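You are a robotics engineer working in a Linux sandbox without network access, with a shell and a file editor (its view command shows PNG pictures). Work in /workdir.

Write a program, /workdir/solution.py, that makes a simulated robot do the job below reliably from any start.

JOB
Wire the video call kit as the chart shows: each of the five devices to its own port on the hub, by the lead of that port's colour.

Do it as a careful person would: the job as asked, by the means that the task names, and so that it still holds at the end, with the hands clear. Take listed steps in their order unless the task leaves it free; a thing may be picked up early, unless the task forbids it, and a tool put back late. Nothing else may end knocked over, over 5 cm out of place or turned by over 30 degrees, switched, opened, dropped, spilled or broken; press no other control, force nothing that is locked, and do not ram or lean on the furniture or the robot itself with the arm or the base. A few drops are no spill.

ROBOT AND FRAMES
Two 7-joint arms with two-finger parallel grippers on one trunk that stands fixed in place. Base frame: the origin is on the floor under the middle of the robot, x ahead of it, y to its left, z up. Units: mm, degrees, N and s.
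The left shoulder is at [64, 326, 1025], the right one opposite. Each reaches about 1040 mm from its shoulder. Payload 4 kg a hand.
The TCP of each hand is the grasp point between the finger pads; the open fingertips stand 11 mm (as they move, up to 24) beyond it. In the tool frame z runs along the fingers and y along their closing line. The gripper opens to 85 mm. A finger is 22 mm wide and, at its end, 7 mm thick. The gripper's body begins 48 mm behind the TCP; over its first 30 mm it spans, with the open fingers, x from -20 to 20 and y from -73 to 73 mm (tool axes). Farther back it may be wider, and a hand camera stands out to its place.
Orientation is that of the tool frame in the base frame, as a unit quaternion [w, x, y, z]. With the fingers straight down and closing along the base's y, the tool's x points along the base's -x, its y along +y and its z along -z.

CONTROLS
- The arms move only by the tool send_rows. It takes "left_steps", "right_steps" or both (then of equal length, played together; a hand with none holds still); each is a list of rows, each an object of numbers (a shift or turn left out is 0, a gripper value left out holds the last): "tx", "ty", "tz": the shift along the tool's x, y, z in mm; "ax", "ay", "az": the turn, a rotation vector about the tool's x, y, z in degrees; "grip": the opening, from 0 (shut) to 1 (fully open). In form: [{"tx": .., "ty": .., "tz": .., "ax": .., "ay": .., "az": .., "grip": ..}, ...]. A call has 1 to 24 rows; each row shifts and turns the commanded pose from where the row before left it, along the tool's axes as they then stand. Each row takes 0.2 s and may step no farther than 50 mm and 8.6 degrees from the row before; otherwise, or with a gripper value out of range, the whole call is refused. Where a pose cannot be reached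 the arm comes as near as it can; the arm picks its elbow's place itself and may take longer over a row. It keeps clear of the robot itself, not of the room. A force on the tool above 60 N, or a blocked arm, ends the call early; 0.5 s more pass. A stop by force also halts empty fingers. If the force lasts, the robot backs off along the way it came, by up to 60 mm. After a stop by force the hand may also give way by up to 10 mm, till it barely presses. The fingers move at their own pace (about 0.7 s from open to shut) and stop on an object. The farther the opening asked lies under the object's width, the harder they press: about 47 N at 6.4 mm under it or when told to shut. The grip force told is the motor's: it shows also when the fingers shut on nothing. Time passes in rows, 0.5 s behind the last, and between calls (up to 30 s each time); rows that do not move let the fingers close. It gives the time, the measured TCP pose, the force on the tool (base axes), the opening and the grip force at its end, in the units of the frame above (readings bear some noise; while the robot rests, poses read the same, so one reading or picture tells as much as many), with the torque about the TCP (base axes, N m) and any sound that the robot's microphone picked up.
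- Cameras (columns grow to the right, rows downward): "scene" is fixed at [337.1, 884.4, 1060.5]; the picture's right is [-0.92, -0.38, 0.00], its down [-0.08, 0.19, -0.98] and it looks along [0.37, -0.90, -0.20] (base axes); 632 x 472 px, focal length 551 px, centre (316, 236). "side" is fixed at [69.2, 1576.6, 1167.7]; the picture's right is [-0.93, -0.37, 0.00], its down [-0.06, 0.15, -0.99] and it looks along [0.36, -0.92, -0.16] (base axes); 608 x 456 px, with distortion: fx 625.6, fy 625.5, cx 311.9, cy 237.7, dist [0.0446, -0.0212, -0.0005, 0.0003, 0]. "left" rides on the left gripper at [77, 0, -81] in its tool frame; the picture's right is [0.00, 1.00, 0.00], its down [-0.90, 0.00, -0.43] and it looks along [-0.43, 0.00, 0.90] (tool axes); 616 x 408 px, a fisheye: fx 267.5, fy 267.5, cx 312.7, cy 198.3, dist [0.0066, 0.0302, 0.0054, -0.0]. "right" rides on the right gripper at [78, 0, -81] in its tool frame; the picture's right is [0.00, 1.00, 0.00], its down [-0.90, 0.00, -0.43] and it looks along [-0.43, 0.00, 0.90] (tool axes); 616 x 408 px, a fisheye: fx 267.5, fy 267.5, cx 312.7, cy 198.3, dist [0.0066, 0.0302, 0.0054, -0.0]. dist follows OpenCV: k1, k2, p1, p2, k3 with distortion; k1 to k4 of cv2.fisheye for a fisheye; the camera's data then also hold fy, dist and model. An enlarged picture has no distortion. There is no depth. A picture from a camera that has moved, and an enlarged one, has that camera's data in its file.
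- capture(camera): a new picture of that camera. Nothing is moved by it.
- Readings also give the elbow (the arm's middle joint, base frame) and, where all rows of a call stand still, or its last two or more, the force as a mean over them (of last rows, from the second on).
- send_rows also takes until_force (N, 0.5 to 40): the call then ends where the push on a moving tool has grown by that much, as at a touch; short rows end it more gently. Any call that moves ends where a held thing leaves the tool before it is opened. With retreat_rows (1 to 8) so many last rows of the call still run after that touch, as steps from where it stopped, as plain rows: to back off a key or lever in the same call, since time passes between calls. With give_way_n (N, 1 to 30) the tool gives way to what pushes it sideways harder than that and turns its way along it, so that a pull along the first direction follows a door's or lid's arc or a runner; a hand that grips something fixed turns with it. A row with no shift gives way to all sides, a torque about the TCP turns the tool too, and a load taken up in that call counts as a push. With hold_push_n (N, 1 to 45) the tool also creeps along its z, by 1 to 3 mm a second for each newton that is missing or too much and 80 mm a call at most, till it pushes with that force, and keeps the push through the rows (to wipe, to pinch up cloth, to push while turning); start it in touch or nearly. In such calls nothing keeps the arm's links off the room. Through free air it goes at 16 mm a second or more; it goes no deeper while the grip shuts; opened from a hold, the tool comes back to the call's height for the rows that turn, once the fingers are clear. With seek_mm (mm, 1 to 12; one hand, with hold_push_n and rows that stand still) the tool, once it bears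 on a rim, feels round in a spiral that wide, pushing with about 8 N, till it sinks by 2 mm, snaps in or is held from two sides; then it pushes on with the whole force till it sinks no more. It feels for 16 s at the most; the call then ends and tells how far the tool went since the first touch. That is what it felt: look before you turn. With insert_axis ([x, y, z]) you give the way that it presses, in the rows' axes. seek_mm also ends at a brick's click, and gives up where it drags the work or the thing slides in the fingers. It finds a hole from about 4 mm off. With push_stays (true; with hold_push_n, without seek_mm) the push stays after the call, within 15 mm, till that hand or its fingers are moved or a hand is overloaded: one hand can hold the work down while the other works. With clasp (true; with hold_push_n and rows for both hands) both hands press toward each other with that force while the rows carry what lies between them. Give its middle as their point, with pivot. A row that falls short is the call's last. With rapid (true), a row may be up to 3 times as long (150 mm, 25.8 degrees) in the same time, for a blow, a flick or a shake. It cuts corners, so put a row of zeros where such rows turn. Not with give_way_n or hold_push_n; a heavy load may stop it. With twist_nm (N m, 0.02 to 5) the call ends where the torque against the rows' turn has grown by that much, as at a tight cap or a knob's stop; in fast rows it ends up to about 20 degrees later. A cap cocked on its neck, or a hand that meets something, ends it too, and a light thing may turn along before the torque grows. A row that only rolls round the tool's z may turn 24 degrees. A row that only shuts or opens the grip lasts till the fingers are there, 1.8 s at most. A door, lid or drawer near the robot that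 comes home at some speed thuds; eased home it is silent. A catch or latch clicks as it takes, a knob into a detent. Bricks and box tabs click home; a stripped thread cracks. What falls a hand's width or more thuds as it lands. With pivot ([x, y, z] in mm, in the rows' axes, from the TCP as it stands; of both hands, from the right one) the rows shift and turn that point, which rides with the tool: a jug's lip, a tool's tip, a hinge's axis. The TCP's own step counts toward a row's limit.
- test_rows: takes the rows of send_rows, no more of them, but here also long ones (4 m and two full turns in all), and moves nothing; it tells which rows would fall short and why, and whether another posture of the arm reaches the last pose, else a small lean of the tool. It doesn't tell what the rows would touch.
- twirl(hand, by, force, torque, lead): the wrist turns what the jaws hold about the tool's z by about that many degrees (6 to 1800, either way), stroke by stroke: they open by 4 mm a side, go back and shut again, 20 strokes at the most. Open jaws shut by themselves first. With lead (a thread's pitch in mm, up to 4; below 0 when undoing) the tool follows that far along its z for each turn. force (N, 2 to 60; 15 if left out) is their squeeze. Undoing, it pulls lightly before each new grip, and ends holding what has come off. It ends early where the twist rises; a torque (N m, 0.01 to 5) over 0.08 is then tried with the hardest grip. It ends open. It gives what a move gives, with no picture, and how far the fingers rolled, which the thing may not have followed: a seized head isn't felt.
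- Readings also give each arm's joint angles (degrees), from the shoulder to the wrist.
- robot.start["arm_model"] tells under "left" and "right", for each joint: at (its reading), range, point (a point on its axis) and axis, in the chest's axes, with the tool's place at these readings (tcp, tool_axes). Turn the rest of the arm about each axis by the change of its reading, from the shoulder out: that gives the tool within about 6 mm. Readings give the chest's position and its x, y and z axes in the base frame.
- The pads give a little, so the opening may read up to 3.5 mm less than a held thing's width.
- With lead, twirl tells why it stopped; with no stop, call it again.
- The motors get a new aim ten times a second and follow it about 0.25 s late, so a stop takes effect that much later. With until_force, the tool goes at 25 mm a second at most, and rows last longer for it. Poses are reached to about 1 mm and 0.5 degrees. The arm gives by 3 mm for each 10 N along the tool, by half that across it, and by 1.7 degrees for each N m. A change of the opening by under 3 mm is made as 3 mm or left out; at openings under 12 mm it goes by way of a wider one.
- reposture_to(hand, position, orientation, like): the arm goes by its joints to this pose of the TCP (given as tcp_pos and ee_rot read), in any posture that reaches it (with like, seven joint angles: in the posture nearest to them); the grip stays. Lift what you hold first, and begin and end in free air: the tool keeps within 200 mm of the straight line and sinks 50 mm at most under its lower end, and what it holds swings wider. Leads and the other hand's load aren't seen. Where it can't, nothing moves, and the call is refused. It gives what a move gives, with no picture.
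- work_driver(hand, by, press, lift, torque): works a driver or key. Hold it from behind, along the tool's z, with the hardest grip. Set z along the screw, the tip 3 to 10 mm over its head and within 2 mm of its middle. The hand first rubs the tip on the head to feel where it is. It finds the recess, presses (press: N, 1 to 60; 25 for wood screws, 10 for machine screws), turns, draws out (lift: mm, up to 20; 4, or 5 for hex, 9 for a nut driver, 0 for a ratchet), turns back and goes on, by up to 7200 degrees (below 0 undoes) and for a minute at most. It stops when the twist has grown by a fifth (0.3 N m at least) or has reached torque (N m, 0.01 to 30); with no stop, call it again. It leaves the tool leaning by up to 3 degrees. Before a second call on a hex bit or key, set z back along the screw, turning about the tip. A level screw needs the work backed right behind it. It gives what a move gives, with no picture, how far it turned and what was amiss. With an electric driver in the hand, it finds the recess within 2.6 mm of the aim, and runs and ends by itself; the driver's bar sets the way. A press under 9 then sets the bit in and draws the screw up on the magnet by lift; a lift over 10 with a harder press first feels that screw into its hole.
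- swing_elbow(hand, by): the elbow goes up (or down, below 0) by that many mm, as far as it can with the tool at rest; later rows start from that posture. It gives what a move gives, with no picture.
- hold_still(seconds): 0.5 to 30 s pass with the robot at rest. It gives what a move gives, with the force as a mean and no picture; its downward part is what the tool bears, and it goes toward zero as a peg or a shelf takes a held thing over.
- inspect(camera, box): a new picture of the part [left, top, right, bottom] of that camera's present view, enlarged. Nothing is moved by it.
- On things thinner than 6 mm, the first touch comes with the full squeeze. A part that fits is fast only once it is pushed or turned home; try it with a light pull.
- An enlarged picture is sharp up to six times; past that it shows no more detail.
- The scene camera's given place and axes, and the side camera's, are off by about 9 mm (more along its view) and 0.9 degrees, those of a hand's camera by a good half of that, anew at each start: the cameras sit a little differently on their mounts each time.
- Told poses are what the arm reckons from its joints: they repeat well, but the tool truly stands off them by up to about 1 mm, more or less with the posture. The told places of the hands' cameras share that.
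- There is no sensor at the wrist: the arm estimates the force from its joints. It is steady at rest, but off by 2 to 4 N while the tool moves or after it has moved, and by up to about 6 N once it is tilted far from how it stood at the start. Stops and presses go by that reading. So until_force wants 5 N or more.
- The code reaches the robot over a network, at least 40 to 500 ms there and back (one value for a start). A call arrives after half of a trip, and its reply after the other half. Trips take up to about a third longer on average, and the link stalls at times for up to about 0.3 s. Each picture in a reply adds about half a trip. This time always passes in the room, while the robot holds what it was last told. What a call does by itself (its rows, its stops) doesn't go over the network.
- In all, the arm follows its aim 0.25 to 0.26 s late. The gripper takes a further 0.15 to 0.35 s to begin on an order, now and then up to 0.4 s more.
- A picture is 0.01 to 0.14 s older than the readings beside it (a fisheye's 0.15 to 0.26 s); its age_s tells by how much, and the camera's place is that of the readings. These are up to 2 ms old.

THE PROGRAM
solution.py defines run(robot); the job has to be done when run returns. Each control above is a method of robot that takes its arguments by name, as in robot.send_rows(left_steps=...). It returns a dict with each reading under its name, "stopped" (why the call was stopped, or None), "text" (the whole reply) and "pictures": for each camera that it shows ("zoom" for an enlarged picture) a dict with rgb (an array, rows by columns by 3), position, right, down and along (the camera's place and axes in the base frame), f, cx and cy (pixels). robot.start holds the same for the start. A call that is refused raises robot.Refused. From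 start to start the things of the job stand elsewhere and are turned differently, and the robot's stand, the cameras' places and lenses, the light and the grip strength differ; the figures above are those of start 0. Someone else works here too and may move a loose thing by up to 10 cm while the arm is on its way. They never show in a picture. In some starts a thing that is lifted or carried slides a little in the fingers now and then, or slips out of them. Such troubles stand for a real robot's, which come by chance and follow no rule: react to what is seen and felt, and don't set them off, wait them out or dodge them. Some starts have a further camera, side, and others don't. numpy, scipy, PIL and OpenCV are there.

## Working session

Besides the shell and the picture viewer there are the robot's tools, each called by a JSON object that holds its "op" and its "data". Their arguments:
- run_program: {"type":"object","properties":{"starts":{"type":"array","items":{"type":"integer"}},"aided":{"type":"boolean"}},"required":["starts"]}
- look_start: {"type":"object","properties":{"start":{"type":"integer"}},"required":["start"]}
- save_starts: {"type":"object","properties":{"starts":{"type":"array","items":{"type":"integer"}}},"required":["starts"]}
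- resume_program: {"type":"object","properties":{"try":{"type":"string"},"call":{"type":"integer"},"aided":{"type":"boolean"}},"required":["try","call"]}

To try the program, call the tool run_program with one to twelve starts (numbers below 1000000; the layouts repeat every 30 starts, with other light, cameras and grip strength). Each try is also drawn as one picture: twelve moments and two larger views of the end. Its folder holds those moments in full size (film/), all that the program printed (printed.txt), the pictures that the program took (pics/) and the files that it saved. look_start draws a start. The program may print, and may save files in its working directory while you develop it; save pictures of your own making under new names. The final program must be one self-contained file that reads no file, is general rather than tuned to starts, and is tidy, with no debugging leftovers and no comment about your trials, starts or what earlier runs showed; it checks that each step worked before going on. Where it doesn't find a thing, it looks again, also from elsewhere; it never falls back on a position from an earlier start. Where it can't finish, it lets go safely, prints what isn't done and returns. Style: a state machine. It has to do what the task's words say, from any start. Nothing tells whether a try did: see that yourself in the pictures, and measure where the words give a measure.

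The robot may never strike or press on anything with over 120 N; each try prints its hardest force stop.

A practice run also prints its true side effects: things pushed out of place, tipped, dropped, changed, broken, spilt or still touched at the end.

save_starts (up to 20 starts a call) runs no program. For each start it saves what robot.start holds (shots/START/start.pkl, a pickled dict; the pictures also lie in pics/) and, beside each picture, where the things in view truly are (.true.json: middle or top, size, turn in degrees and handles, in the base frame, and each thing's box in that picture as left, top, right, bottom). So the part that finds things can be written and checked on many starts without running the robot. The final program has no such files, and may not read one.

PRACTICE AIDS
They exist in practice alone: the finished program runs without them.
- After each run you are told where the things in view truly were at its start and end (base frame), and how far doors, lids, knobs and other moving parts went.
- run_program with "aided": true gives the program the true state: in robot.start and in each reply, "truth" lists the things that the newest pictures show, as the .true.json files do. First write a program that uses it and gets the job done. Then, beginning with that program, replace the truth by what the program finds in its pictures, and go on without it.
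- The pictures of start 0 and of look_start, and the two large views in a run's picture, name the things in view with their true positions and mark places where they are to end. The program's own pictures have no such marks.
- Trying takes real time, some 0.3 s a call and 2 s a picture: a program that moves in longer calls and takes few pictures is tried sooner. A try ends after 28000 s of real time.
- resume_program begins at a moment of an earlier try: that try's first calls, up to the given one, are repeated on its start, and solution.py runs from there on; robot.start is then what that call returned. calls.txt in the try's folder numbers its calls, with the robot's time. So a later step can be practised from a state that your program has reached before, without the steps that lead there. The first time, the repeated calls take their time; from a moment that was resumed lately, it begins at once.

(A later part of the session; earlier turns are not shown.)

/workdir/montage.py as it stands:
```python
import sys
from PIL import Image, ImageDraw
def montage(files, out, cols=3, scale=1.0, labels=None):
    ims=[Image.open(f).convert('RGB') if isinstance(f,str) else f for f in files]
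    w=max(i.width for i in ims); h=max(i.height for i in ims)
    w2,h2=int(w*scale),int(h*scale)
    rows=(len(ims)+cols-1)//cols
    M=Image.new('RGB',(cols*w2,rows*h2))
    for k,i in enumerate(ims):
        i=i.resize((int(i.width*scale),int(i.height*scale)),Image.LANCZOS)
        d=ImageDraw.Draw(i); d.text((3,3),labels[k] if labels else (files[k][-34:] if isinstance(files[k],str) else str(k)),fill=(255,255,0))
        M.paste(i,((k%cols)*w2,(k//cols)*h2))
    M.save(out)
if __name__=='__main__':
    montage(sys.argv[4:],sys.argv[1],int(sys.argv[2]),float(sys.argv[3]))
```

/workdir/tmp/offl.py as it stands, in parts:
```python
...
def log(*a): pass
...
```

```bash
cd /workdir && cat src/p3_vision.py && cat src/p2_kit.py
```

```text
# ---------------------------------------------------------------- seeing the leads

# Each lead's log(red / green) and log(blue / green), less those of the table top.
HUES = {"red": (0.70, 0.24), "green": (-0.94, -0.18), "blue": (-0.67, 0.86),
        "yellow": (-0.03, -0.92), "white": (-0.19, 0.28)}
GREY = np.array([-0.2, 0.33])


def ramp(values, low, high):
    return np.clip((values - low) / (high - low), 0, 1)


def paint(view, bare):
    """Give the view a map for each lead colour, and one of the table, from the table's colour."""
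    shade = np.log(cv2.GaussianBlur(view.rgb.astype(np.float32), (0, 0), 0.9) + 10) - bare
    hue, light = shade[..., ::2] - shade[..., 1:2], shade.mean(2)
    view.maps = {"table": ramp(np.linalg.norm(hue, axis=2), 0.2, 0.12)}
    for colour, (u, v) in HUES.items():
        length = np.hypot(u, v)
        along = hue @ np.float32([u, v]) / length
        off = np.abs(hue @ np.float32([-v, u])) / length
        if colour == "white":
            share = (ramp(along, 0.06, 0.27) * ramp(along, 0.62, 0.5) * ramp(off, 0.18, 0.1)
                     * ramp(light, -0.45, -0.1))
        else:
            share = (ramp(along, max(GREY @ (u, v) / length, 0.08), 0.75 * length)
                     * ramp(off - 0.15 * along, 0.16, 0.06))
        view.maps[colour] = share.astype(np.float32)
    return view


def table_colour(view, points):
    """The table top's log colour at these of its points; None if too few of them show it."""
    points = points[view.sees(points, 2)]
    if len(points) < 40:
        return None
    shade = np.log(view.sample(view.rgb, points[None])[0].astype(np.float32) + 10)
    middle = np.median(shade, 0)
    alike = np.ptp(shade - middle, axis=1) < 0.12
    return np.median(shade[alike], 0) if alike.mean() > 0.55 else None


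def covered(views, points, colours=COLOURS):
    """Which of the points lie on a lead of these colours in every view that sees them."""
    seen = np.array([view.sees(points) for view in views])
    found = np.zeros(len(points), bool)
    for colour in colours:
        on = np.array([view.sample(view.maps[colour], points[None])[0] > 0.45 for view in views])
        found |= (on | ~seen).all(0)
    return found & seen.any(0)


def lying(colour):
    """The shapes in which this lead's plug may lie: as it should, or on its narrow side."""
    shape = SHAPES[colour]
    on_side = shape._replace(kind="on side", width=shape.height, height=shape.width)
    return [shape] if shape.kind == "round" else [shape, on_side]


@lru_cache(None)
def hulls(shape):
    """Points on the body and on the strain relief, in the plug's frame."""
    edge = 0.8 if shape.kind == "round" else 1.8
    ring = np.array([[0, np.cos(a), np.sin(a)] for a in np.arange(0.01, 2 * np.pi, np.pi / 12)])
    normals = np.concatenate([ring * np.cos(a) + X * np.sin(a) for a in (-1.3, -0.7, -0.1, 0.1, 0.7, 1.3)])
    core = np.sign(normals)
    if shape.kind == "round":
        core[:, 1:] = unit(normals[:, 1:])
    body = core * (np.array([BODY, shape.width, shape.height]) / 2 - edge) + edge * normals
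    relief = np.concatenate([3.95 * ring - BODY / 2 * X, 2.85 * ring - (BODY / 2 + RELIEF) * X])
    return body, relief


class Plug:
    """A plug's pose, and how well the pictures bear it out (0 to 1)."""

    def __init__(self, shape, position, axes, score=0.0):
        self.shape, self.colour = shape, shape.colour
        self.position, self.axes, self.score = position, axes, score

    def at(self, points):
        return self.position + np.asarray(points, float) @ self.axes.T

    @property
    def tip(self):
        return self.at((BODY / 2 + self.shape.nose) * X)

    @property
    def nose(self):
        """The corners of the nose, whose bare metal can look like the white or the blue lead."""
        half = self.shape.nose_width / 2
        across = ([-2.5, 2.5], [-half, half]) if self.shape.kind == "on side" else ([-half, half], [-2.5, 2.5])
        return self.at(grid([BODY / 2, BODY / 2 + self.shape.nose], *across))

    @property
    def yaw(self):
        return heading(self.axes[:, 0])

    @property
    def pitch(self):
        return np.degrees(np.arcsin(self.axes[2, 0]))

    def nudged(self, step):
        return Plug(self.shape, self.at(step[:3]), self.axes @ turn(step[3:]))

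    def carried(self, position, axes):
        """This plug, given in a tool's frame, in the base frame."""
        return Plug(self.shape, position + axes @ self.position, axes @ self.axes, self.score)

    def held(self, position, axes):
        """This plug in the frame of a tool at this pose."""
        return self.carried(-axes.T @ position, axes.T)

    def outline(self, view):
        """Points of the plug's frame along its outline in the view, and the outward normals."""
        scale = view.focal / ((self.position - view.position) @ view.axes[:, 2])
        parts = []
        for hull in hulls(self.shape):
            pixels = view.project(self.at(hull)).astype(np.float32)
            order = cv2.convexHull(pixels, returnPoints=False)[:, 0]
            order = np.r_[order, order[0]]
            edges = np.diff(pixels[order], axis=0)
            length = np.r_[0, np.cumsum(np.linalg.norm(edges, axis=1))]
            where = np.arange(0, length[-1], scale)
            points = np.stack([np.interp(where, length, c) for c in hull[order].T], 1)
            normals = unit(edges[np.searchsorted(length, where, "right") - 1][:, ::-1] * [1, -1])
            parts.append((points, normals, pixels[order]))
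        (body, body_normals, body_hull), (relief, relief_normals, relief_hull) = parts
        cord = view.silhouette(self.at(grid([-BODY / 2, -BODY / 2 - 2 * RELIEF], [-0.1, 0.1], [0])))

        def clear(points, *silhouettes):
            return ~np.any([view.within(s, self.at(points), 0.8 * scale)
                            for s in (*silhouettes, *view.blind)], 0)

        metal = [view.silhouette(self.nose)] if self.colour in ("white", "blue") else []
        keep_body = clear(body, relief_hull, cord, *metal)
        keep_relief = clear(relief, body_hull) & (relief[:, 0] > 0.5 - BODY / 2 - RELIEF)
        return (np.r_[body[keep_body], relief[keep_relief]],
                np.r_[body_normals[keep_body], relief_normals[keep_relief]], scale)

    def edges(self, view, reach):
        """For each outline point: how far out the picture's edge lies, and how strong it is."""
        points, normals, scale = self.outline(view)
        inside = view.sees(self.at(points), 3)
        points, normals = points[inside], normals[inside]
        if not len(points):
            return points, normals, np.zeros(0), np.zeros(0)
        width = max(3, int(6 / scale))
        steps = np.arange(-int(reach * 4) - width, int(reach * 4) + width + 1) / 4
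        pixels = view.project(self.at(points))[:, None] + scale * steps[:, None] * normals[:, None]
        profile = cv2.remap(view.maps[self.colour], (pixels - 0.5).astype(np.float32), None,
                            cv2.INTER_LINEAR, borderMode=cv2.BORDER_REPLICATE)
        drop = np.maximum(profile[:, :-2 * width] - profile[:, 2 * width:], 1e-6)
        steps = steps[width:-width]
        best = steps[np.argmax(drop * np.exp(-0.5 * (steps / reach) ** 2), 1)]
        weight = drop * (np.abs(steps - best[:, None]) <= width / 2)
        weight = np.maximum(weight - 0.5 * weight.max(1, keepdims=True), 0)
        return points, normals / scale, weight @ steps / weight.sum(1), drop.max(1)

    def fit(self, views, spread, reaches=(5, 4, 3, 2, 1.5), pivot=(0, 0, 0)):
        """The pose that matches the outline best, given this pose as a prior.

        The spread is that of the pivot's place and of the turns about it, in the plug's axes.
        """
        def drift(other):
            return np.r_[(other.at(pivot) - self.at(pivot)) @ self.axes, turn_between(self.axes, other.axes)] / spread

        plug = self
        for reach in reaches:
            near = [plug.nudged(step) for step in np.eye(6) * 0.1]
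            rows, gaps = [np.array([drift(other) - drift(plug) for other in near]).T * 10], [-drift(plug)]
            for view in views:
                points, normals, gap, strength = plug.edges(view, reach)
                pixels = view.project(plug.at(points))
                slopes = np.stack([((view.project(other.at(points)) - pixels) * normals).sum(1)
                                   for other in near], 1) * 10
                weight = ramp(strength, 0.15, 0.6) / np.hypot(1, 2.5 * gap / reach) / (0.4 * reach + 0.4)
                rows.append(slopes * weight[:, None])
                gaps.append(gap * weight)
            plug = plug.nudged(np.linalg.lstsq(np.concatenate(rows), np.concatenate(gaps), rcond=None)[0])
        plug.scores = [plug.match(view) for view in views]
        plug.score = float(np.mean(plug.scores))
        return plug

    def tail(self, views):
        """How much more of its colour lies behind the body than ahead of it."""
        points = grid(np.arange(19, 31), [-1, 0, 1], [0])
        shares = [view.sample(view.maps[self.colour], self.at([-points, points])).mean(1) for view in views]
        return float(np.mean(shares, 0) @ [1, -1])

    def match(self, view):
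        _, _, gap, strength = self.edges(view, 1.5)
        return float(np.mean(ramp(strength, 0.2, 0.5) * ramp(np.abs(gap), 1.3, 0.6))) if len(gap) > 12 else 0.0


class Chart:
    """A view laid flat on a level plane, a millimetre to the pixel; rows run along x."""

    def __init__(self, view, low, high, height):
        self.view, self.low, self.height = view, np.floor(low), height
        axes = [np.arange(a, b) for a, b in zip(self.low, high)]
        self.points = grid(*axes, [height]).reshape(len(axes[0]), -1, 3)

    def share(self, name):
        return self.view.sample(self.view.maps[name], self.points)


def plug_guesses(view, shape, place):
    """Level poses for a plug that lies about this place, the likeliest first."""
    half = shape.width / 2
    inner = np.r_[grid(np.arange(-13, 14, 3.2), [2 - half, 0, half - 2], [0]), grid(np.arange(-17, -34, -1.5), [0], [0])]
    outer = np.r_[grid(np.arange(-22, 14, 3.2), [-half - 4, half + 4], [0]), grid([20, 22, 24, 26], [-3, 0, 3], [0]),
                  grid([-22, -25], [-6, 6], [0])]
    poses = [Plug(shape, place + turn(yaw * Z)[:, 0] * slide, turn(yaw * Z))
             for yaw in range(0, 360, 10) for slide in (-8, -4, 0, 4, 8)]
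    values = view.sample(view.maps[shape.colour], np.array([pose.at(np.r_[inner, outer]) for pose in poses]))
    merit = values[:, :len(inner)].mean(1) - values[:, len(inner):].mean(1)
    best = poses[np.argmax(merit)]
    opposite = np.array([pose.axes[:, 0] @ best.axes[:, 0] < 0 for pose in poses])
    return best, poses[np.argmax(np.where(opposite, merit, -9))]


def likelihood(plug):
    return plug.score - 0.08 * (plug.shape.kind == "on side")


def find_plugs(views, colour, low, high, table, hidden=()):
    """Loose plugs of this colour on the table between two corners, apart from the hidden ones."""
    height = table + SHAPES[colour].height / 2
    disc = cv2.getStructuringElement(cv2.MORPH_ELLIPSE, (9, 9))
    plugs = []
    for view in views:
        chart = Chart(view, low, high, height)
        share = view.maps[colour].copy()
        for plug in hidden:
            hull = cv2.convexHull(view.project(plug.at(1.2 * hulls(plug.shape)[0])).astype(np.int32))
            cv2.fillConvexPoly(share, hull, 0)
        thick = cv2.erode((view.sample(share, chart.points) > 0.5).astype(np.uint8), disc, borderValue=0)
        count, _, sizes, middles = cv2.connectedComponentsWithStats(thick)
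        for size, (column, row) in zip(sizes[1:, cv2.CC_STAT_AREA], middles[1:]):
            place = chart.points[int(row), int(column)]
            if size < 12 or any(np.linalg.norm(place - p.position) < 12 for p in plugs):
                continue
            seeing = [v for v in views if v.sees(place, 25)]
            if not seeing:
                continue
            fits = []
            for shape in lying(colour):
                if not any(fit.score > 0.85 for fit in fits):
                    both = [guess.fit(seeing, (10, 10, 2.5, 8, 6, 20))
                            for guess in plug_guesses(view, shape, place)]
                    fits.append(max(both, key=lambda p: p.score + 0.5 * p.tail(seeing)))
            plugs += [fit for fit in fits if fit.score > 0.5]
    best = []
    for plug in sorted(plugs, key=likelihood, reverse=True):
        if all(np.linalg.norm(plug.position - other.position) > 13 for other in best):
            best.append(plug)
    return best


def cord_at(views, colour, place):
    """The single straight piece of this cord that lies on the table about here, as a Plug."""
    points = grid(np.arange(-14, 15), np.arange(-14, 15), [0])
    points = place + points[np.linalg.norm(points, axis=1) < 14]
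    points = points[covered(views, points, [colour])]
    if len(points) < 45:
        return None
    _, spread, directions = np.linalg.svd((points - points.mean(0)) / np.sqrt(len(points)), False)
    if spread[0] < 6 or spread[1] > 2:
        return None
    return Plug(Shape(colour, "cord", CORD, CORD, 0, 0), points.mean(0), turn(heading(directions[0]) * Z))


# ---------------------------------------------------------------- finding the ports

Sighting = namedtuple("Sighting", "arm colour middle view corners")
CORNERS = np.array([[0, 1, 1], [0, -1, 1], [0, -1, -1], [0, 1, -1]]) * [0, *FRAME / 2]
PAD_CORNER = np.array([11.0, 1.7, 7.6])   # in the tool frame, y from the open pad's face


def upright_patch(middle, half_width, half_height, pitch):
    """Points of an upright plane across the robot's view, as rows and columns of a picture."""
    rows, columns = (np.arange(-int(h / pitch), int(h / pitch) + 1) * pitch
                     for h in (half_height, half_width))
    return middle - rows[:, None, None] * Z - columns[None, :, None] * Y


def name_colour(rgb):
    red, green, blue = rgb / max(rgb.max(), 1)
    if min(red, green, blue) > 0.62:
        return "white"
    if min(red, green) > 0.62:
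        return "yellow"
    return COLOURS[int(np.argmax(rgb))]


def frame_corners(view, middle):
    """The corners of the frame near this point, from lines through its edges; None if ragged."""
    pitch = 0.15
    light = view.sample(view.rgb, upright_patch(middle, *(FRAME / 2 + 5), pitch)).max(2) ** 2.2
    light = cv2.GaussianBlur(light, (0, 0), 1.5)
    lines = []
    for axis, sign in product((0, 1), (-1, 1)):
        image = light.T if axis else light
        along, across = ((np.arange(n) - (n - 1) / 2) * pitch for n in image.shape)
        rows = np.abs(along) < FRAME[1 - axis] / 2 - 4
        band = np.abs(across - sign * FRAME[axis] / 2) < 3
        slope = -sign * np.gradient(image, axis=1)[rows][:, band]
        weight = np.maximum(slope - 0.4 * slope.max(1, keepdims=True), 1e-9)
        edge = weight @ across[band] / weight.sum(1)
        good = np.abs(edge - np.median(edge)) < 0.45
        if good.mean() < 0.7:
            return None
        lines.append(np.polyfit(along[rows][good], edge[good], 1))
    corners = []
    for (a, b), (c, d) in ((lines[i], lines[j]) for i, j in ((0, 2), (1, 2), (1, 3), (0, 3))):
        right = (a * d + b) / (1 - a * c)
        corners.append(middle - right * Y - (c * right + d) * Z)
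    return np.array(corners)


def find_frames(arm, told, middle):
    """Port frames near the upright plane through this point: bright rings on a dark housing."""
    pitch = 0.5
    view = told.corrected(arm.mount_error)
    points = upright_patch(middle, 280, 80, pitch)
    image = view.sample(view.rgb, points)
    offset = np.abs(upright_patch(np.zeros(3), *(FRAME / 2 + 3), pitch)[..., 1:])
    inside = (offset < FRAME / 2).all(-1)
    ring = inside & (offset > [9.5, 7]).any(-1)
    template = np.where(ring, 1, np.where(inside & (offset > 2.5).any(-1), 0.5, 0))
    light = np.sqrt(image.max(2).astype(np.float32))
    score = cv2.matchTemplate(light, template.astype(np.float32), cv2.TM_CCOEFF_NORMED)
    peaks = (score > 0.66) & (score == cv2.dilate(score, np.ones((41, 41))))
    height, width = template.shape
    found = []
    for row, column in np.argwhere(peaks):
        centre = points[row + height // 2, column + width // 2]
        corners = frame_corners(view, centre)
        if corners is None or not view.sees(corners, 4).all():
            continue
        size = np.ptp(corners[:, 1:], axis=0) / FRAME
        if np.abs(size - 1).max() < 0.2 and abs(size[0] - size[1]) < 0.12:
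            colour = name_colour(np.median(image[row:row + height, column:column + width][ring], 0))
            place = view.position + (corners.mean(0) - view.position) / size.mean()
            found.append(Sighting(arm, colour, place, told, view.project(corners)))
    return found


def find_pads(arm, pose, opening, told):
    """The inner front corners of the open fingers' light side faces, as (tool point, pixel)."""
    pitch = 0.1
    position, axes = pose
    view = told.corrected(arm.mount_error)
    steps = np.arange(-5, 5, pitch)
    marks = []
    for sign in (-1, 1):
        corner = PAD_CORNER * [1, sign, 1] + sign * opening / 2 * Y

        def profile(start, along, across):
            points = start + steps[:, None, None] * along + across[None]
            values = view.sample(view.rgb, position + points @ axes.T).mean(1).astype(np.float32)
            return np.gradient(cv2.GaussianBlur(values ** 2.2, (1, 0), 0, sigmaY=2) ** (1 / 2.2), axis=0)

        def peak(slope):
            best = steps[np.argmax(slope * np.exp(-0.5 * (steps / 3) ** 2))]
            weight = np.maximum(slope * (np.abs(steps - best) < 1.2), 0) ** 2
            return weight @ steps / (weight.sum() + 1e-9)

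        inner = peak(profile(corner, sign * Y, np.outer(np.arange(-24, -6, 0.5), Z)).mean(1))
        found = corner + sign * inner * Y
        front = peak(np.linalg.norm(profile(found, Z, np.outer(sign * np.arange(1.2, 4, 0.1), Y)), axis=1))
        marks.append((corner, view.project(position + axes @ (found + front * Z))))
        log("pad", arm.name[0], "%.2f %.2f" % (inner, front))  #DEV
    return [(arm, told, position + axes @ corner, pixel) for corner, pixel in marks]


def find_hole(view, port):
    """The middle of the port's dark opening, on the plane of its face; None if it doesn't show."""
    pitch, width = 0.1, SHAPES[port.colour].nose_width
    points = upright_patch(port.place, width / 2 + 5, 9, pitch)
    light = cv2.GaussianBlur(view.sample(view.rgb, points).max(2).astype(np.float32), (0, 0), 1.5)
    offset = np.abs(points - port.place)
    core = (offset[..., 1] < 2.5) & (offset[..., 2] < 2.5)
    dark, bright = np.percentile(light[core], 10), np.percentile(light[offset[..., 1] < 4], 75)
    _, labels, boxes, middles = cv2.connectedComponentsWithStats(
        (light < 0.6 * dark + 0.4 * bright).astype(np.uint8))
    for label in set(labels[core]) - {0}:
        left, top, across, high, _ = boxes[label]
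        enclosed = min(left, top) > 0 and left + across < light.shape[1] and top + high < light.shape[0]
        if enclosed and abs(across * pitch - width) < 2 and high * pitch > 2.5:
            return points[0, 0] - pitch * (middles[label][0] * Y + middles[label][1] * Z)
    return None


class Port:
    def __init__(self, colour, place):
        self.colour, self.place, self.wired = colour, place, False


class Kit:
    """The row of ports. Fitting it to what was seen also finds the cameras' mounting errors."""

    def __init__(self, arms, sightings, pads=()):
        firsts, pictures = [], {}
        for seen in sightings:
            alike = [first.colour == seen.colour and abs(first.middle[1] - seen.middle[1]) < 45
                     for first in firsts]
            if not any(alike):
                firsts.append(seen)
            pictures.setdefault((seen.arm, seen.view), []).append(([*alike, True].index(True), seen.corners))

        def row(values):
            axes = turn(values[12] * Z)
            return axes, values[13] * X + values[14] * Z + np.outer(values[15:], axes[:, 1])

        def misfit(values):
            errors = dict(zip(arms, values[:12].reshape(2, 6)))
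            axes, places = row(values)
            parts = [values[:12] / np.tile([5, 5, 5, 0.6, 0.6, 0.6], 2), values[12:13] / 5]
            for (arm, told), frames in pictures.items():
                numbers, pixels = zip(*frames)
                corners = places[list(numbers), None] + CORNERS @ axes.T
                scale = np.linalg.norm(corners - told.position, axis=2, keepdims=True) / told.focal
                gaps = (told.corrected(errors[arm]).project(corners) - pixels) * scale
                common = gaps.mean((0, 1))
                parts += [common / 0.5, (gaps - common).ravel() / 0.4]
            for arm, told, point, pixel in pads:
                scale = np.linalg.norm(point - told.position) / told.focal
                parts.append((told.corrected(errors[arm]).project(point) - pixel) * scale / 0.15)
            return np.concatenate(parts)

        middles = np.array([first.middle for first in firsts])
        guess = np.r_[arms[0].mount_error, arms[1].mount_error, 0, np.median(middles, 0)[::2], middles[:, 1]]
        fit = least_squares(misfit, guess, loss="soft_l1", f_scale=1.5, max_nfev=40)
        for arm, error in zip(arms, fit.x[:12].reshape(2, 6)):
            arm.mount_error = error
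        self.axes, places = row(fit.x)
        self.ports = sorted((Port(first.colour, place) for first, place in zip(firsts, places)),
                            key=lambda port: port.place[1])
        self.inward = self.axes[:, 0]
        self.table = fit.x[14] - PORT_HEIGHT
        log("kit", len(sightings), np.round(fit.x[:15], 2).tolist(), "rms %.2f" % np.std(fit.fun[13:]), [(p.colour[0], round(p.place[1], 1)) for p in self.ports])  #DEV

    @property
    def complete(self):
        return all(len(self.pair(colour)) == 2 for colour in COLOURS)

    def pair(self, colour):
        return [port for port in self.ports if port.colour == colour]

    def mate(self, port):
        return next(other for other in self.pair(port.colour) if other is not port)

    def cord(self, colour):
        """About how long this lead's cord is."""
        first, second = self.pair(colour)
        return second.place[1] - first.place[1] + SLACK

    def spot(self, gap, y, height=0.0):
        """The point so far in front of the faces and so high over the table."""
        first = self.ports[0].place
        return np.array([*(first + (y - first[1]) * self.axes[:, 1] - gap * self.inward)[:2], self.table + height])

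    def gap(self, points):
        return (self.ports[0].place - points) @ self.inward

    def seat(self, port):
        """A plug that is home in this port."""
        return Plug(SHAPES[port.colour], port.place - BODY / 2 * self.inward, self.axes)
```

```bash
cd /workdir && cat mv.py lg build.py src/dev.py edit.py show.py; ls runs; ls runs/018* | head -30
```

```text
import sys,re
def moves(run):
    out=[];cur=None;lastk=None
    for l in open(f'/workdir/runs/{run}/log.txt'):
        w=l.replace('np.float64','').split()
        if len(w)<2: continue
        t,k=int(w[0]),w[1]
        if k in('.','pic'): continue
        if k=='pad': out.append(['pad',w[2],w[3],w[4]]) if not(out and out[-1][0]=='pad') else out[-1].extend(w[2:5])
        if k=='kit': kit=' '.join(w[2:20])
        if k=='plan' and lastk!='plan':
            s=' '.join(w[2:]); s=re.sub(r'array|\.(?=[\],) ])|flat |round |cost.*|[(),]','',s); s=re.sub(r'\[ ','[',s); s=re.sub(r'\[+','[',s); s=re.sub(r'\]+',']',s).replace('[] ','').replace('-> None','').replace('grip ','g')
            cur=[str(t),s]; out.append(cur)
        elif cur is not None:
            if k=='close':
                m=re.search(r'\[\s*(\S+)\s+(\S+)\s+(\S+?)\s*\] yaw (\S+) pitch (\S+)',l); cur.append('c(z%.0f p%.0f%s)'%(float(m[3])-740,float(m[5]),' side' if 'on side' in l else ''))
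            elif k=='barred': cur.append('BARRED'+w[2][:4])
            elif k=='width': cur.append('w'+w[2])
            elif k=='PUSH':
                n=int(w[3])
                if cur[-1].startswith('T'): cur.pop()
                cur.append('T%d'%(n+1))
            elif k in('LOST','STOPPED','SEAT','lay','UNWIRED','REPUSH','HANG','DROP'): cur.append(k)
        lastk=k
    return kit,out
for run in sys.argv[1:]:
    kit,out=moves(run); print('#####',run,kit)
    for o in out: print(' '.join(o))
#!/bin/bash
# compact log: lg run [from-time] [to-time]
awk -v a=${2:-0} -v b=${3:-999999} '$1>=a && $1<=b' runs/$1/log.txt | grep -vE '^ *[0-9]+ +(\.|pic|== (CHOOSE|AIM|INSERT|RELEASE|GRASP|LOOK|CARRY)|plug|wide)' | awk '{k=$2; if(k=="plan"&&last=="plan")next; last=k; print}' | sed 's/np.float64//g; s/  */ /g' | cut -c1-${W:-170}
import sys,re
args=sys.argv[1:]
final='--final' in args; args=[a for a in args if a!='--final']
out='solution.py'
if '-o' in args: i=args.index('-o'); out=args[i+1]; args=args[:i]+args[i+2:]
import glob
parts=sorted(glob.glob('/workdir/src/p*.py'))
t=''.join(open(p).read() for p in parts)
if final:
    t=''.join(l for l in t.splitlines(True) if '#DEV' not in l)
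    t=t.replace('except self.robot.Refused as refusal:','except self.robot.Refused:')
else:
    t+=''.join(open('/workdir/src/'+a+'.py').read() for a in ['dev']+args)
open('/workdir/'+out,'w').write(t); compile(t,out,'exec'); print(out,len(t.splitlines()),'lines')
import time as _time, pickle as _pickle
np.set_printoptions(precision=1, suppress=True, linewidth=220)
_T0 = _time.time(); _DATA = []; _TAG = ['']; _N = [0]
def log(*a):
    with open('log.txt', 'a') as f: print('%5.0f' % (_time.time() - _T0), *a, file=f)
def log_arm(tag, arm):
    _N[0] += 1
    p, R = arm.pose
    log('  .', tag, arm.name[0], p, 'err', p - arm.aim[0], '%.1f' % np.linalg.norm(turn_between(R, arm.aim[1])), 'F', arm.force, 'w', arm.opening, 't', arm.readings['time'], 'J', arm.joints.round().astype(int), arm.readings['stopped'] or '', [l for l in arm.readings['text'].splitlines() if l.startswith('heard')] or '')
def keep(arm, reply):
    pic = {k: v for k, v in reply['pictures']['zoom'].items() if k != 'rgb'}
    d = dict(hand=arm.name, pic=pic, tag=_TAG[0], truth=reply.get('truth'), pose=arm.pose, error=arm.mount_error.copy(), opening=arm.opening, n=len(_DATA))
    log('  pic', len(_DATA), _TAG[0], arm.name[0])
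    _DATA.append(0)
    dump('pic', d)
def dump(kind, d):
    with open('data.pkl', 'ab') as f: _pickle.dump((kind, d), f)
def tag(t): _TAG[0] = t
def sub(f,*pairs):
    p='/workdir/src/'+f+'.py'; t=open(p).read()
    for a,b in zip(pairs[::2],pairs[1::2]):
        assert t.count(a)==1,(t.count(a),a)
        t=t.replace(a,b)
    open(p,'w').write(t)
def between(f,a,b,new):
    p='/workdir/src/'+f+'.py'; t=open(p).read(); i=t.index(a); j=t.index(b,i) if b else len(t)
    open(p,'w').write(t[:i]+new+t[j:])
# show.py cols scale run:t1,t2 run:t..
from devlib import *
ims=[];lab=[]
for a in sys.argv[3:]:
    run,ts=a.split(':'); ts=[int(t) for t in ts.split(',')]
    for d,t in zip(pics_at(run,ts),ts):
        ims.append(Image.open(d['file']).convert('RGB').rotate(180)); lab.append('%s %d %s'%(run,t,d['tag']))
montage(ims,'/workdir/tmp/m.png',int(sys.argv[1]),float(sys.argv[2]),lab)
003_start0
004_start0
005_start0
006_start0
006_start6
007_start0
008_start0
009_start0
010_start1
011_start0
011_start1
011_start2
011_start3
012_start127
012_start158
012_start189
012_start220
012_start251
012_start282
012_start313
012_start34
012_start65
012_start96
013_start0
014_start0
015_start220
015_start251
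015_start65
015_start96
016_start330
016_start332
016_start334
016_start335
016_start336
016_start337
016_start338
016_start339
016_start340
016_start341
016_start342
016_start343
017_start335
017_start336
017_start341
017_start343
018_start332
018_start335
018_start336
018_start342
runs/018_start332:
calls.txt
data.pkl
film
film.png
log.txt
pics
printed.txt
solution.py

runs/018_start335:
calls.txt
data.pkl
film
film.png
log.txt
pics
printed.txt
solution.py

runs/018_start336:
calls.txt
data.pkl
film
film.png
log.txt
pics
printed.txt
solution.py
```

```bash
cd /workdir && cat tmp/inj.py; ./py tmp/inj.py 018 | head -70; cat runs/016_start334/printed.txt | tail -20
```

```text
import re,sys,glob,numpy as np
for f in sorted(glob.glob('/workdir/runs/%s*/log.txt'%sys.argv[1])):
    print('\n'+f[14:26],end=''); n=0;F=0
    for l in open(f):
        w=l.split()
        if len(w)<2: continue
        if w[1]=='width': print('\n ',w[0],'w',w[2],end=' ')
        if w[1]=='TRIAL': print('|%s%s:'%(w[2][0],w[3]),end='')
        if w[1]=='gauge': print(' g%s'%w[4],end='')
        if w[1]=='ENTER': print(' e%.0f'%float(w[5]),end=''); n=0;F=0
        if w[1]=='PRESS': n+=1; F=max(F,-float(re.findall(r'\[\s*(\S+)',l)[-1]))
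        if w[1]=='==' and w[2] in('RELEASE','BACK_OFF'): print(' p%d/%.0f%s'%(n,F,'*' if w[2]=='RELEASE' else ' X'),end=''); n=0;F=0
        if w[1] in('LOST','STOPPED','lay','SEAT'): print(' '+w[1],end='')

018_start332
  179 w 16.0  g1.2|g0: e7 p2/9* g1.0|g1: e2 p4/16* g0.3|g2: e3 p5/23* g2.6|g3: e3 p4/17* g4.5|g4: e3 p4/12* g-0.2|g5: e2 p6/34* g4.5|g6: e0 p0/0 X g3.7 e2 p3/9* SEAT
  632 w 16.0  g0.9 e2 p3/6* SEAT
  787 w 0.0 
  842 w 17.6  g1.6|b0: e0 p0/0 X g0.4 e0 p0/0 X g-0.1 e0 p0/0 X g-0.0 e0 p0/0 X g0.9 e0 p0/0 X g-0.1 e0 p0/0 X lay
  1214 w 16.8  g0.8 e0 p0/0 X g0.2 e0 p0/0 X g-0.1 e1 p0/0 X g-0.1 e0 p0/0 X g0.1 e1 p0/0 X g-0.8 e1 p0/0 X lay
  1511 w 17.2  g1.0 e1 p0/0 X g-0.4 e2 p3/12* SEAT
  1667 w 2.8 
  1763 w 17.2  g-0.1 e4 p2/6* SEAT
  1875 w 16.0  g1.9|y0: e2 p4/13* g2.5|y1: e1 p14/22 X g-16.7 p0/0 X g-14.3 p0/0 X g-14.6 p0/0 X g-13.3 p0/0 X g-13.5 p0/0 X lay
  2305 w 12.0  g0.1|r0: e2 p4/12* g0.1|r1: e8 p2/10* g0.8|r2: e2 p4/11* g-0.3|r3: e2 p4/13* g0.5|r4: e5 p3/9* g0.7|r5: e2 p4/12* g0.4|r6: e7 p3/10* SEAT
018_start335
  181 w 17.2  g1.8|b0: e1 p0/0 X g-0.4 e1 p3/13* g-0.5|b1: e0 p0/0 X g-0.1 e3 p3/18* g1.1|b2: e1 p3/19* g0.2|b3: e3 p4/23* g2.5|b4: e-0 p0/0 X g2.7 e2 p2/8* g0.5|b5: e1 p4/20* g2.1|b6: e1 p0/0 X g2.8 e0 p0/0 X g-0.4 e1 p0/0 X g0.6 e0 p0/0 X g-0.8 e0 p0/0 X g0.9 e1 p0/0 X lay
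  838 w 16.0  g-3.2|g0: e2 p4/16* g2.0|g1: e2 p6/26* g2.4|g2: e2 p6/26* g3.3|g3: e3 p5/24* g2.4|g4: e3 p5/26* g1.9|g5: e2 p11/46 X lay
  1328 w 16.8  g1.2 e3 p3/15* SEAT
  1472 w 3.2 
  1594 w 16.0  LOST
  1674 w 3.2 
  1770 w 16.8  g2.2 e1 p2/10* SEAT
  1898 w 16.0  g0.2|y0: e9 p2/12* g-0.0|y1: e3 p4/22* g-0.8|y2: e3 p3/20* g1.3|y3: e3 p3/10* g2.1|y4: e5 p4/16* g1.2|y5: e2 p11/49 X g-10.0 e4 p3/7* g-8.0|y6: e4 p4/15* SEAT
  2375 w 16.0  g0.6 e8 p2/8* SEAT
  2468 w 16.8  g-0.7 e3 p14/41 X g-0.7 e7 p4/19* SEAT
018_start336
  178 w 20.7  g-0.5|w0: e3 p3/18* g-0.4|w1: e2 p3/22* g-0.3|w2: e2 p3/21* g1.5|w3: e3 p4/24* g1.7|w4: e0 p0/0 X g2.0 e1 p0/0 X g0.6 e1 p0/0 X g0.3 e0 p0/0 X g-0.8 e2 p6/27* g1.6|w5: e1 p0/0 X g-2.7 e1 p0/0 X g0.3 e-5 p0/0 X g-0.9 e1 p0/0 X g0.3 e-2 p0/0 X g-0.1 e2 p3/15* g0.2|w6: e3 p4/21* SEAT
  1210 w 20.7  g0.5 e3 p3/17* SEAT
  1324 w 16.0  g0.7|g0: e3 p4/21* g0.7|g1: e3 p6/30* g2.6|g2: e3 p13/49 X g3.3 e4 p11/51 X g7.2 e6 p3/14* lay
  1739 w 16.0  g0.2 e4 p3/15* SEAT
  1845 w 16.0  g0.4 e6 p3/16* SEAT
  1956 w 17.6  g1.4|b0: e3 p3/21* g-0.5|b1: e3 p3/20* g-0.3|b2: e3 p3/15* g-0.1|b3: e3 p2/14* g1.3|b4: e1 p3/16* g-0.2|b5: e1 p3/18* g0.3|b6: e1 p0/0 X g2.0 e0 p0/0 X g0.1 e1 p0/0 X g-0.0 e0 p0/0 X g0.3 e0 p0/0 X g0.8 e0 p0/0 X lay
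  2425 w 17.1  g-0.2 e0 p0/0 X g-0.2 e0 p0/0 X g0.2 e1 p0/0 X g-0.3 e0 p0/0 X g-0.3 e0 p0/0 X g0.2 e1 p4/22* SEAT
018_start342
  193 w 16.0  g1.1|g0: e8 p2/12* g0.1|g1: e3 p4/21* g0.7|g2: e3 p4/20* g2.0|g3: e3 p4/18* g3.0|g4: e6 p3/13* g-0.5|g5: e2 p8/50 X g-12.7 p0/0 X g-10.8 p0/0 X g-11.2 p0/0 X g-11.3 p0/0 X g-10.7 p0/0 X lay
  679 w 16.0  g1.2|y0: e8 p2/8* g1.0|y1: e3 p4/19* g1.2|y2: e3 p4/19* g1.0|y3: e3 p3/11* g2.1|y4: e7 p3/10* g-0.0|y5: e0 p0/0 X g-3.4 e3 p3/10* g1.2|y6: e3 p3/11* SEAT
  1116 w 16.0  g1.0 e6 p3/11* SEAT
  1227 w 16.0  g-0.1 e6 p3/15* SEAT
  1396 w 16.0  g0.7 e4 p3/11* SEAT
  1529 w 0.0 
  1577 w 21.6  g0.7|w0: e2 p4/20* g2.6|w1: e0 p0/0 X g-1.8 e2 p4/22* g0.4|w2: e0 p0/0 X g0.9 e1 p0/0 X g-0.6 e1 p4/18* g-0.2|w3: e3 p5/29* g2.4|w4: e2 p5/28* g2.4|w5: e2 p5/29* g2.4|w6: e0 p0/0 X g1.8 e1 p4/21* SEAT
  2134 w 20.8  g1.9 e3 p3/16* SEAT
  2288 w 12.0  STOPPED lay
```

View /workdir/runs/016_start330/film.png

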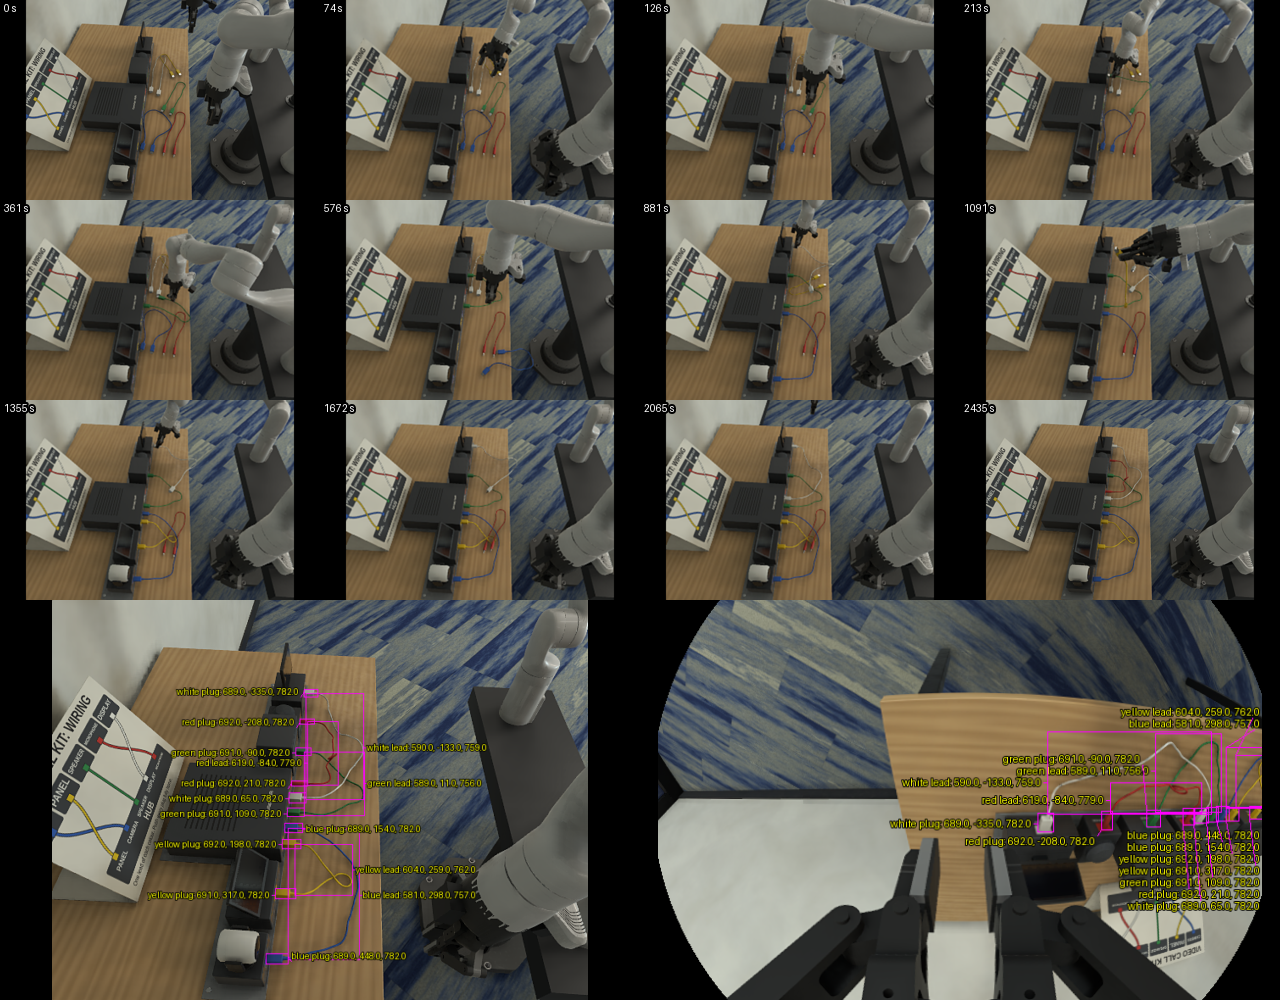

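```bash
cd /workdir && cat > tmp/pr.py <<'EOF'
import re,sys,glob,numpy as np
cols=sys.argv[2].split(',')
for f in sorted(glob.glob('/workdir/runs/%s*/log.txt'%sys.argv[1])):
    on=False;s=''
    for l in open(f):
        w=l.split()
        if len(w)<2: continue
        if w[1]=='ENTER': on=w[2] in cols; s='%s %s %s e%s'%(f[23:26],w[0],w[2][0],w[5])
        if w[1]=='PRESS' and on: s+=' %s/%.0f'%(w[5],-float(re.findall(r'\[\s*(\S+)',l)[-1]))
        if w[1]=='==' and w[2] in('RELEASE','BACK_OFF') and on:
            if '/' in s: print(s,'*' if w[2]=='RELEASE' else 'X')
            on=False
EOF
./py tmp/pr.py 018 blue,white; ./py tmp/pr.py 018 green,yellow,red | grep X
```

```text
332 1583 b e2.4 3.1/6 7.1/8 9.7/12 *
332 1811 b e3.7 3.7/5 9.2/6 *
335 265 b e1.0 1.6/10 5.6/13 10.2/13 *
335 330 b e2.9 3.2/11 5.3/18 10.4/18 *
335 373 b e1.3 2.8/9 3.4/19 10.0/14 *
335 415 b e2.7 2.8/9 5.3/15 7.9/20 10.7/23 *
335 487 b e2.4 3.0/8 8.6/8 *
335 532 b e1.3 2.4/8 2.5/18 7.6/17 10.7/20 *
335 1379 b e2.7 3.3/10 7.4/12 9.9/15 *
335 1835 b e1.4 3.6/10 8.5/8 *
336 324 w e2.6 2.6/12 6.4/15 9.9/18 *
336 381 w e2.5 2.6/11 2.8/22 9.8/15 *
336 440 w e2.3 2.4/12 3.4/21 10.4/14 *
336 504 w e3.3 3.3/13 5.6/18 8.4/22 11.3/24 *
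336 737 w e2.4 2.6/12 2.6/16 3.7/27 9.1/20 9.1/20 10.8/20 *
336 1060 w e2.5 2.3/7 3.3/15 9.9/13 *
336 1125 w e3.1 2.6/8 3.3/17 5.5/21 12.9/14 *
336 1253 w e2.8 3.9/12 7.7/12 9.9/17 *
336 1994 b e2.6 2.9/11 3.0/21 9.7/15 *
336 2028 b e3.0 3.0/11 3.0/20 9.6/16 *
336 2061 b e2.6 2.7/11 5.7/15 10.3/14 *
336 2097 b e2.9 3.2/12 8.7/14 *
336 2136 b e1.4 2.9/9 7.5/10 9.4/16 *
336 2180 b e1.3 2.8/10 3.5/18 9.7/17 *
336 2565 b e1.1 2.4/6 3.0/18 5.4/22 10.4/22 *
342 1710 w e2.1 2.6/10 4.7/14 6.1/20 10.9/20 *
342 1786 w e2.1 2.6/10 5.1/15 8.2/17 10.6/22 *
342 1887 w e1.3 2.5/6 4.0/14 6.3/18 10.3/18 *
342 1922 w e2.6 2.6/9 4.7/13 5.9/21 6.9/27 11.8/29 *
342 1964 w e1.9 2.2/8 4.0/14 5.5/21 9.1/23 11.2/28 *
342 2004 w e1.5 2.7/8 3.2/15 6.0/18 7.7/28 11.4/29 *
342 2067 w e1.0 1.6/10 3.2/17 5.6/21 9.5/21 *
342 2219 w e2.7 3.0/12 6.7/12 10.0/16 *
332 2007 y e1.1 1.0/8 3.4/0 5.3/5 8.1/6 8.4/4 10.4/-1 10.5/-0 10.5/-0 13.2/3 13.1/10 13.1/10 13.3/17 13.3/22 13.3/22 X
335 1167 g e1.6 3.0/9 3.2/22 9.5/17 11.6/25 11.9/33 12.1/37 12.0/39 11.7/42 12.2/40 12.1/42 11.7/46 X
335 2184 y e2.3 2.6/9 2.8/19 8.5/17 11.3/22 14.4/26 16.7/29 16.7/38 16.5/43 16.6/43 16.6/45 16.3/49 X
335 2509 g e3.1 3.1/12 4.0/19 11.1/15 13.9/17 17.5/21 19.4/30 19.2/39 19.3/37 19.3/39 19.1/38 19.2/41 19.2/40 19.1/38 19.0/41 X
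336 1479 g e2.7 3.0/14 3.1/24 9.4/20 11.2/25 14.7/29 16.9/37 17.2/44 17.1/46 16.9/48 17.0/47 17.1/49 17.2/49 16.9/49 X
336 1560 g e4.1 4.5/12 8.0/17 9.9/21 11.7/28 14.9/31 19.0/28 19.0/41 18.3/43 19.1/41 18.9/7 18.4/51 X
342 454 g e2.4 2.5/12 2.8/22 8.5/19 10.2/26 13.2/29 15.5/31 15.5/42 15.2/50 X
```

```bash
cd /workdir && grep -h "heard" runs/016*/log.txt | grep -oE "heard[^]]*" | sed 's/[0-9.]\+//g' | sort | uniq -c | sort -rn | head; for r in runs/016*; do grep -nE "pop|thud" $r/log.txt | cut -c1-20,21-90 | sed "s|^|$(basename $r) |" | awk '{print $1,$3,$5,$6,$7,$8,$9,$10,$11,$12,$13,$14}' ; done; for r in runs/016*; do echo $r; grep -iE "side effect|pushed|tipped|dropp|fell|touch" $r/printed.txt | head -5; done
```

```text
    121 heard: snap'
     10 heard: pop'
      2 heard: thud, thud'
      1 heard: thud'
016_start330 1160 rows 6 r [ 638.8 -334. 806.9] err [ 0.5
016_start330 2096 rows 24 {'until_force': 16} l [553. 224.5 854.5] err [0.
016_start332 889 rows 6 l [644.2 448.8 803.5] err [ 0.9 -0.9
016_start334 461 rows 6 l [642.6 500.3 803.5] err [-0. 0.2 -0.6]
016_start334 2486 rows 24 {'until_force': 16} l [625.9 116.3 853.6] err [-0.2
016_start334 2607 rows 24 {'until_force': 25} l [576.1 -99.9 785.5] err [-3.4
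016_start334 2830 rows 6 r [ 645. -283.4 805.6] err [1.4 0.7
016_start335 421 rows 6 l [641.2 450.1 804.5] err [-0. 0.1 0.6]
016_start337 747 rows 6 l [639.8 368.3 805.3] err [ 0.2 -0.9
016_start339 1684 rows 1 r [453.3 -70.6 761.1] err [-0.9 0.5 -0.3]
016_start340 1933 rows 6 r [643.1 114.2 798.7] err [ 0.1 -1.3
016_start341 1446 rows 24 {'until_force': 25} r [ 578.3 -332.3 786.5] err
016_start342 2527 rows 6 l [640.1 549.2 804. ] err [-0.6 -0.6
runs/016_start330
runs/016_start332
runs/016_start334
runs/016_start335
runs/016_start336
runs/016_start337
runs/016_start338
runs/016_start339
runs/016_start340
runs/016_start341
runs/016_start342
runs/016_start343
```

```bash
cd /workdir && cat runs/016_start334/printed.txt | head -20; echo ---; cat runs/018_start335/printed.txt | head; echo ---; for r in runs/016*; do grep -E "pop|thud" $r/log.txt | awk -v r=$(basename $r) '{print r,$1,$NF}'; done; ./lg 016_start332 860 900 | cut -c1-150;  ./lg 016_start340 1900 1945 | cut -c1-150
```

```text
---
Not done: 2 of the red lead's plugs are not in their ports.
Not done: 1 of the green lead's plugs are not in their ports.
Not done: 2 of the white lead's plugs are not in their ports.
---
016_start330 1160 pop']
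016_start330 2096 thud']
016_start332 889 pop']
016_start334 461 pop']
016_start334 2486 thud']
016_start334 2607 pop']
016_start334 2830 pop']
016_start335 421 pop']
016_start337 747 pop']
016_start339 1684 thud']
016_start340 1933 pop']
016_start341 1446 pop']
016_start342 2527 pop']
 860 held blue [0.1, -0.2, 0.1, -0.0, -0.2, 0.1] tip [ 0.1 -0.2 0.1] score 0.64 w 16.8
 860 hole blue [0.0, -0.42, -0.22]
 870 PUSH blue 0 9 depth 2.0 - off [0.4 2.1] [ 1.6 -3.5 2. ]
 875 PUSH blue 0 18 depth 6.0 - off [0.7 2. ] [-0.1 -3.3 2.5]
 881 PUSH blue 0 40 depth 8.7 - off [ 0.3 -0. ] [-32.1 -9.3 12.6]
 890 held blue [-0.5, 0.1, 0.0, -0.3, -0.2, 0.1] tip [-0.5 0.2 0.1] score 0.66 w 16.8
 890 hole blue [0.0, -0.42, -0.48]
 899 PUSH blue 1 9 depth 2.5 - off [0.1 0.9] [-1. -2.5 1.7]
 1909 held white [-1.1, -1.6, 0.0, -0.1, -0.1, 0.1] tip [-1.1 -1.5 0. ] score 1.00 w 20.8
 1909 hole white [0.0, 0.63, 3.19]
 1917 PUSH white 0 9 depth 3.9 - off [ 0.5 -0.7] [ 0.1 0.5 -0.5]
 1922 PUSH white 0 18 depth 7.6 - off [ 0.3 -0.5] [-1.6 -0.2 -0.8]
 1926 PUSH white 0 40 depth 7.8 - off [ 0.3 -1.4] [-33.6 -3.7 8.7]
 1934 held white [-1.6, 0.7, 0.0, 0.0, -0.1, -0.2] tip [-1.6 0.6 0. ] score 1.00 w 20.8
 1934 hole white [0.0, -0.34, 1.55]
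 1944 PUSH white 1 9 depth 3.5 - off [1. 0.2] [ 0.4 3.2 -0.7]
```

```bash
cd /workdir && cat devlib.py; cat py
```

```text
import pickle, numpy as np, cv2, importlib, sys, subprocess, os
from PIL import Image, ImageDraw
from montage import montage
np.set_printoptions(precision=1,suppress=True,linewidth=220)
def load(run):
    out=[]
    with open(f'/workdir/runs/{run}/data.pkl','rb') as f:
        while True:
            try: out.append(pickle.load(f))
            except EOFError: break
    import glob
    files=sorted(glob.glob(f'/workdir/runs/{run}/pics/*zoom*.png'),key=lambda f:int(os.path.basename(f).split('_')[0]))
    for d,f in zip([d for k,d in out if k=='pic'],files):
        d['file']=f
        if 'rgb' not in d['pic']: d['pic']=Lazy(d['pic'],f)
    return out
class Lazy(dict):
    def __init__(s,d,f): super().__init__(d); s.f=f
    def __missing__(s,k):
        if k!='rgb': raise KeyError(k)
        return np.array(Image.open(s.f).convert('RGB'))
    def get(s,k,d=None): return s[k] if k=='rgb' else super().get(k,d)
def lib():
    import glob,types
    t=''.join(open(p).read() for p in sorted(glob.glob('/workdir/src/p*.py')))
    t+='\ndef log(*a): pass\ndef log_arm(*a): pass\ndef keep(*a): pass\ndef dump(*a): pass\ndef tag(*a): pass\n'
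    open('/workdir/tmp/offl.py','w').write(t); sys.path.insert(0,'/workdir/tmp'); import offl; return offl
def pics(D,tag=None): return [d for k,d in D if k=='pic' and (tag is None or d['tag'].startswith(tag))]
def draw(S,view,plugs,half=None,size=300):
    im=Image.fromarray(view.rgb); 
    if half:
        c=view.project(plugs[0].position); sc=view.focal/((plugs[0].position-view.position)@view.axes[:,2]); r=half*sc
        box=(c[0]-r,c[1]-r,c[0]+r,c[1]+r); im=im.transform((size,size),Image.EXTENT,box,Image.BILINEAR); f=lambda p:(p-c+r)*size/2/r
    else: f=lambda p:p
    dr=ImageDraw.Draw(im)
    for p in plugs:
        for q in f(view.project(p.at(p.outline(view)[0]))): dr.point(q.tolist(),fill='cyan' if p.colour in('red','yellow') else 'magenta')
        q=f(view.project(p.tip)); dr.ellipse([q[0]-2,q[1]-2,q[0]+2,q[1]+2],outline='cyan')
    return im
def painted(S,d,bare=None):
    v=S.View(d['pic']).corrected(d['error'])
    b=S.table_colour(v,S.grid(np.arange(490,690,7),np.arange(-500,700,7),[740]))
    return S.paint(v,b if b is not None else bare)
def pictimes(run):
    out={}
    for l in open(f'/workdir/runs/{run}/log.txt'):
        w=l.split()
        if len(w)>2 and w[1]=='pic': out[int(w[2])]=int(w[0])
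    return out
def pics_at(run,times,D=None):
    D=D or load(run); T=pictimes(run); P=[d for d in pics(D) if 'file' in d]
    return [min(P,key=lambda d:abs(T[d['n']]-t)) for t in times]
def walk(S,run):
    """yield (kind, data, last picture, painted view maker, time)"""
    D=load(run); T=pictimes(run); bare={}; last=None
    for k,d in D:
        if k=='pic':
            last=d
            if d['tag']=='SURVEY' and d['hand'] not in bare:
                v=S.View(d['pic']).corrected(d['error']); b=S.table_colour(v,S.grid(np.arange(490,690,7),np.arange(-500,700,7),[740]))
                if b is not None: bare[d['hand']]=b
        yield k,d,last,(lambda p=last: S.paint(S.View(p['pic']).corrected(p['error']),bare[p['hand']])),(T[last['n']] if last else 0)
def replay(S,run):
    """yield (time, Scene, arms) for each survey of a run"""
    st=pickle.load(open('/workdir/shots/0/start.pkl','rb')); arms=[S.Arm(None,n,st) for n in ('left','right')]
    kit=object.__new__(S.Kit); V=[]
    for k,d,last,view,t in walk(S,run):
        if k=='kit':
            kit.ports=[S.Port(c,p) for c,p in d['ports']]; kit.axes=d['axes']; kit.inward=kit.axes[:,0]; kit.table=kit.ports[0].place[2]-41.8
        if k=='pic' and d['tag']=='SURVEY': V.append(view)
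        if k=='scene':
            for p,w in zip(kit.ports,d['wired']): p.wired=w
            P=[S.Plug(S.SHAPES[c] if isinstance(c,str) else S.Shape(*c),p,a,s) for c,p,a,s in d['plugs']]
            yield t,(lambda V=V,P=P: S.Scene(kit,[v() for v in V],P)),arms
            V=[]
def showplan(p): return ' '.join(map(str,(p.kind,p.arm.name[0],p.plug.colour,p.plug.shape.kind,p.plug.position[:2].round(),'->',p.port and round(p.port.place[1]),[np.round(a[:2]) if np.ndim(a) else round(a) for a in p.route.args if isinstance(a,(np.ndarray,int,float))],'grip %.1f cost %.1f'%(p.grip.cost,p.cost)))).replace('array','')
#!/bin/bash
PYTHONPATH=/workdir:$PYTHONPATH exec python3 "$@"
```

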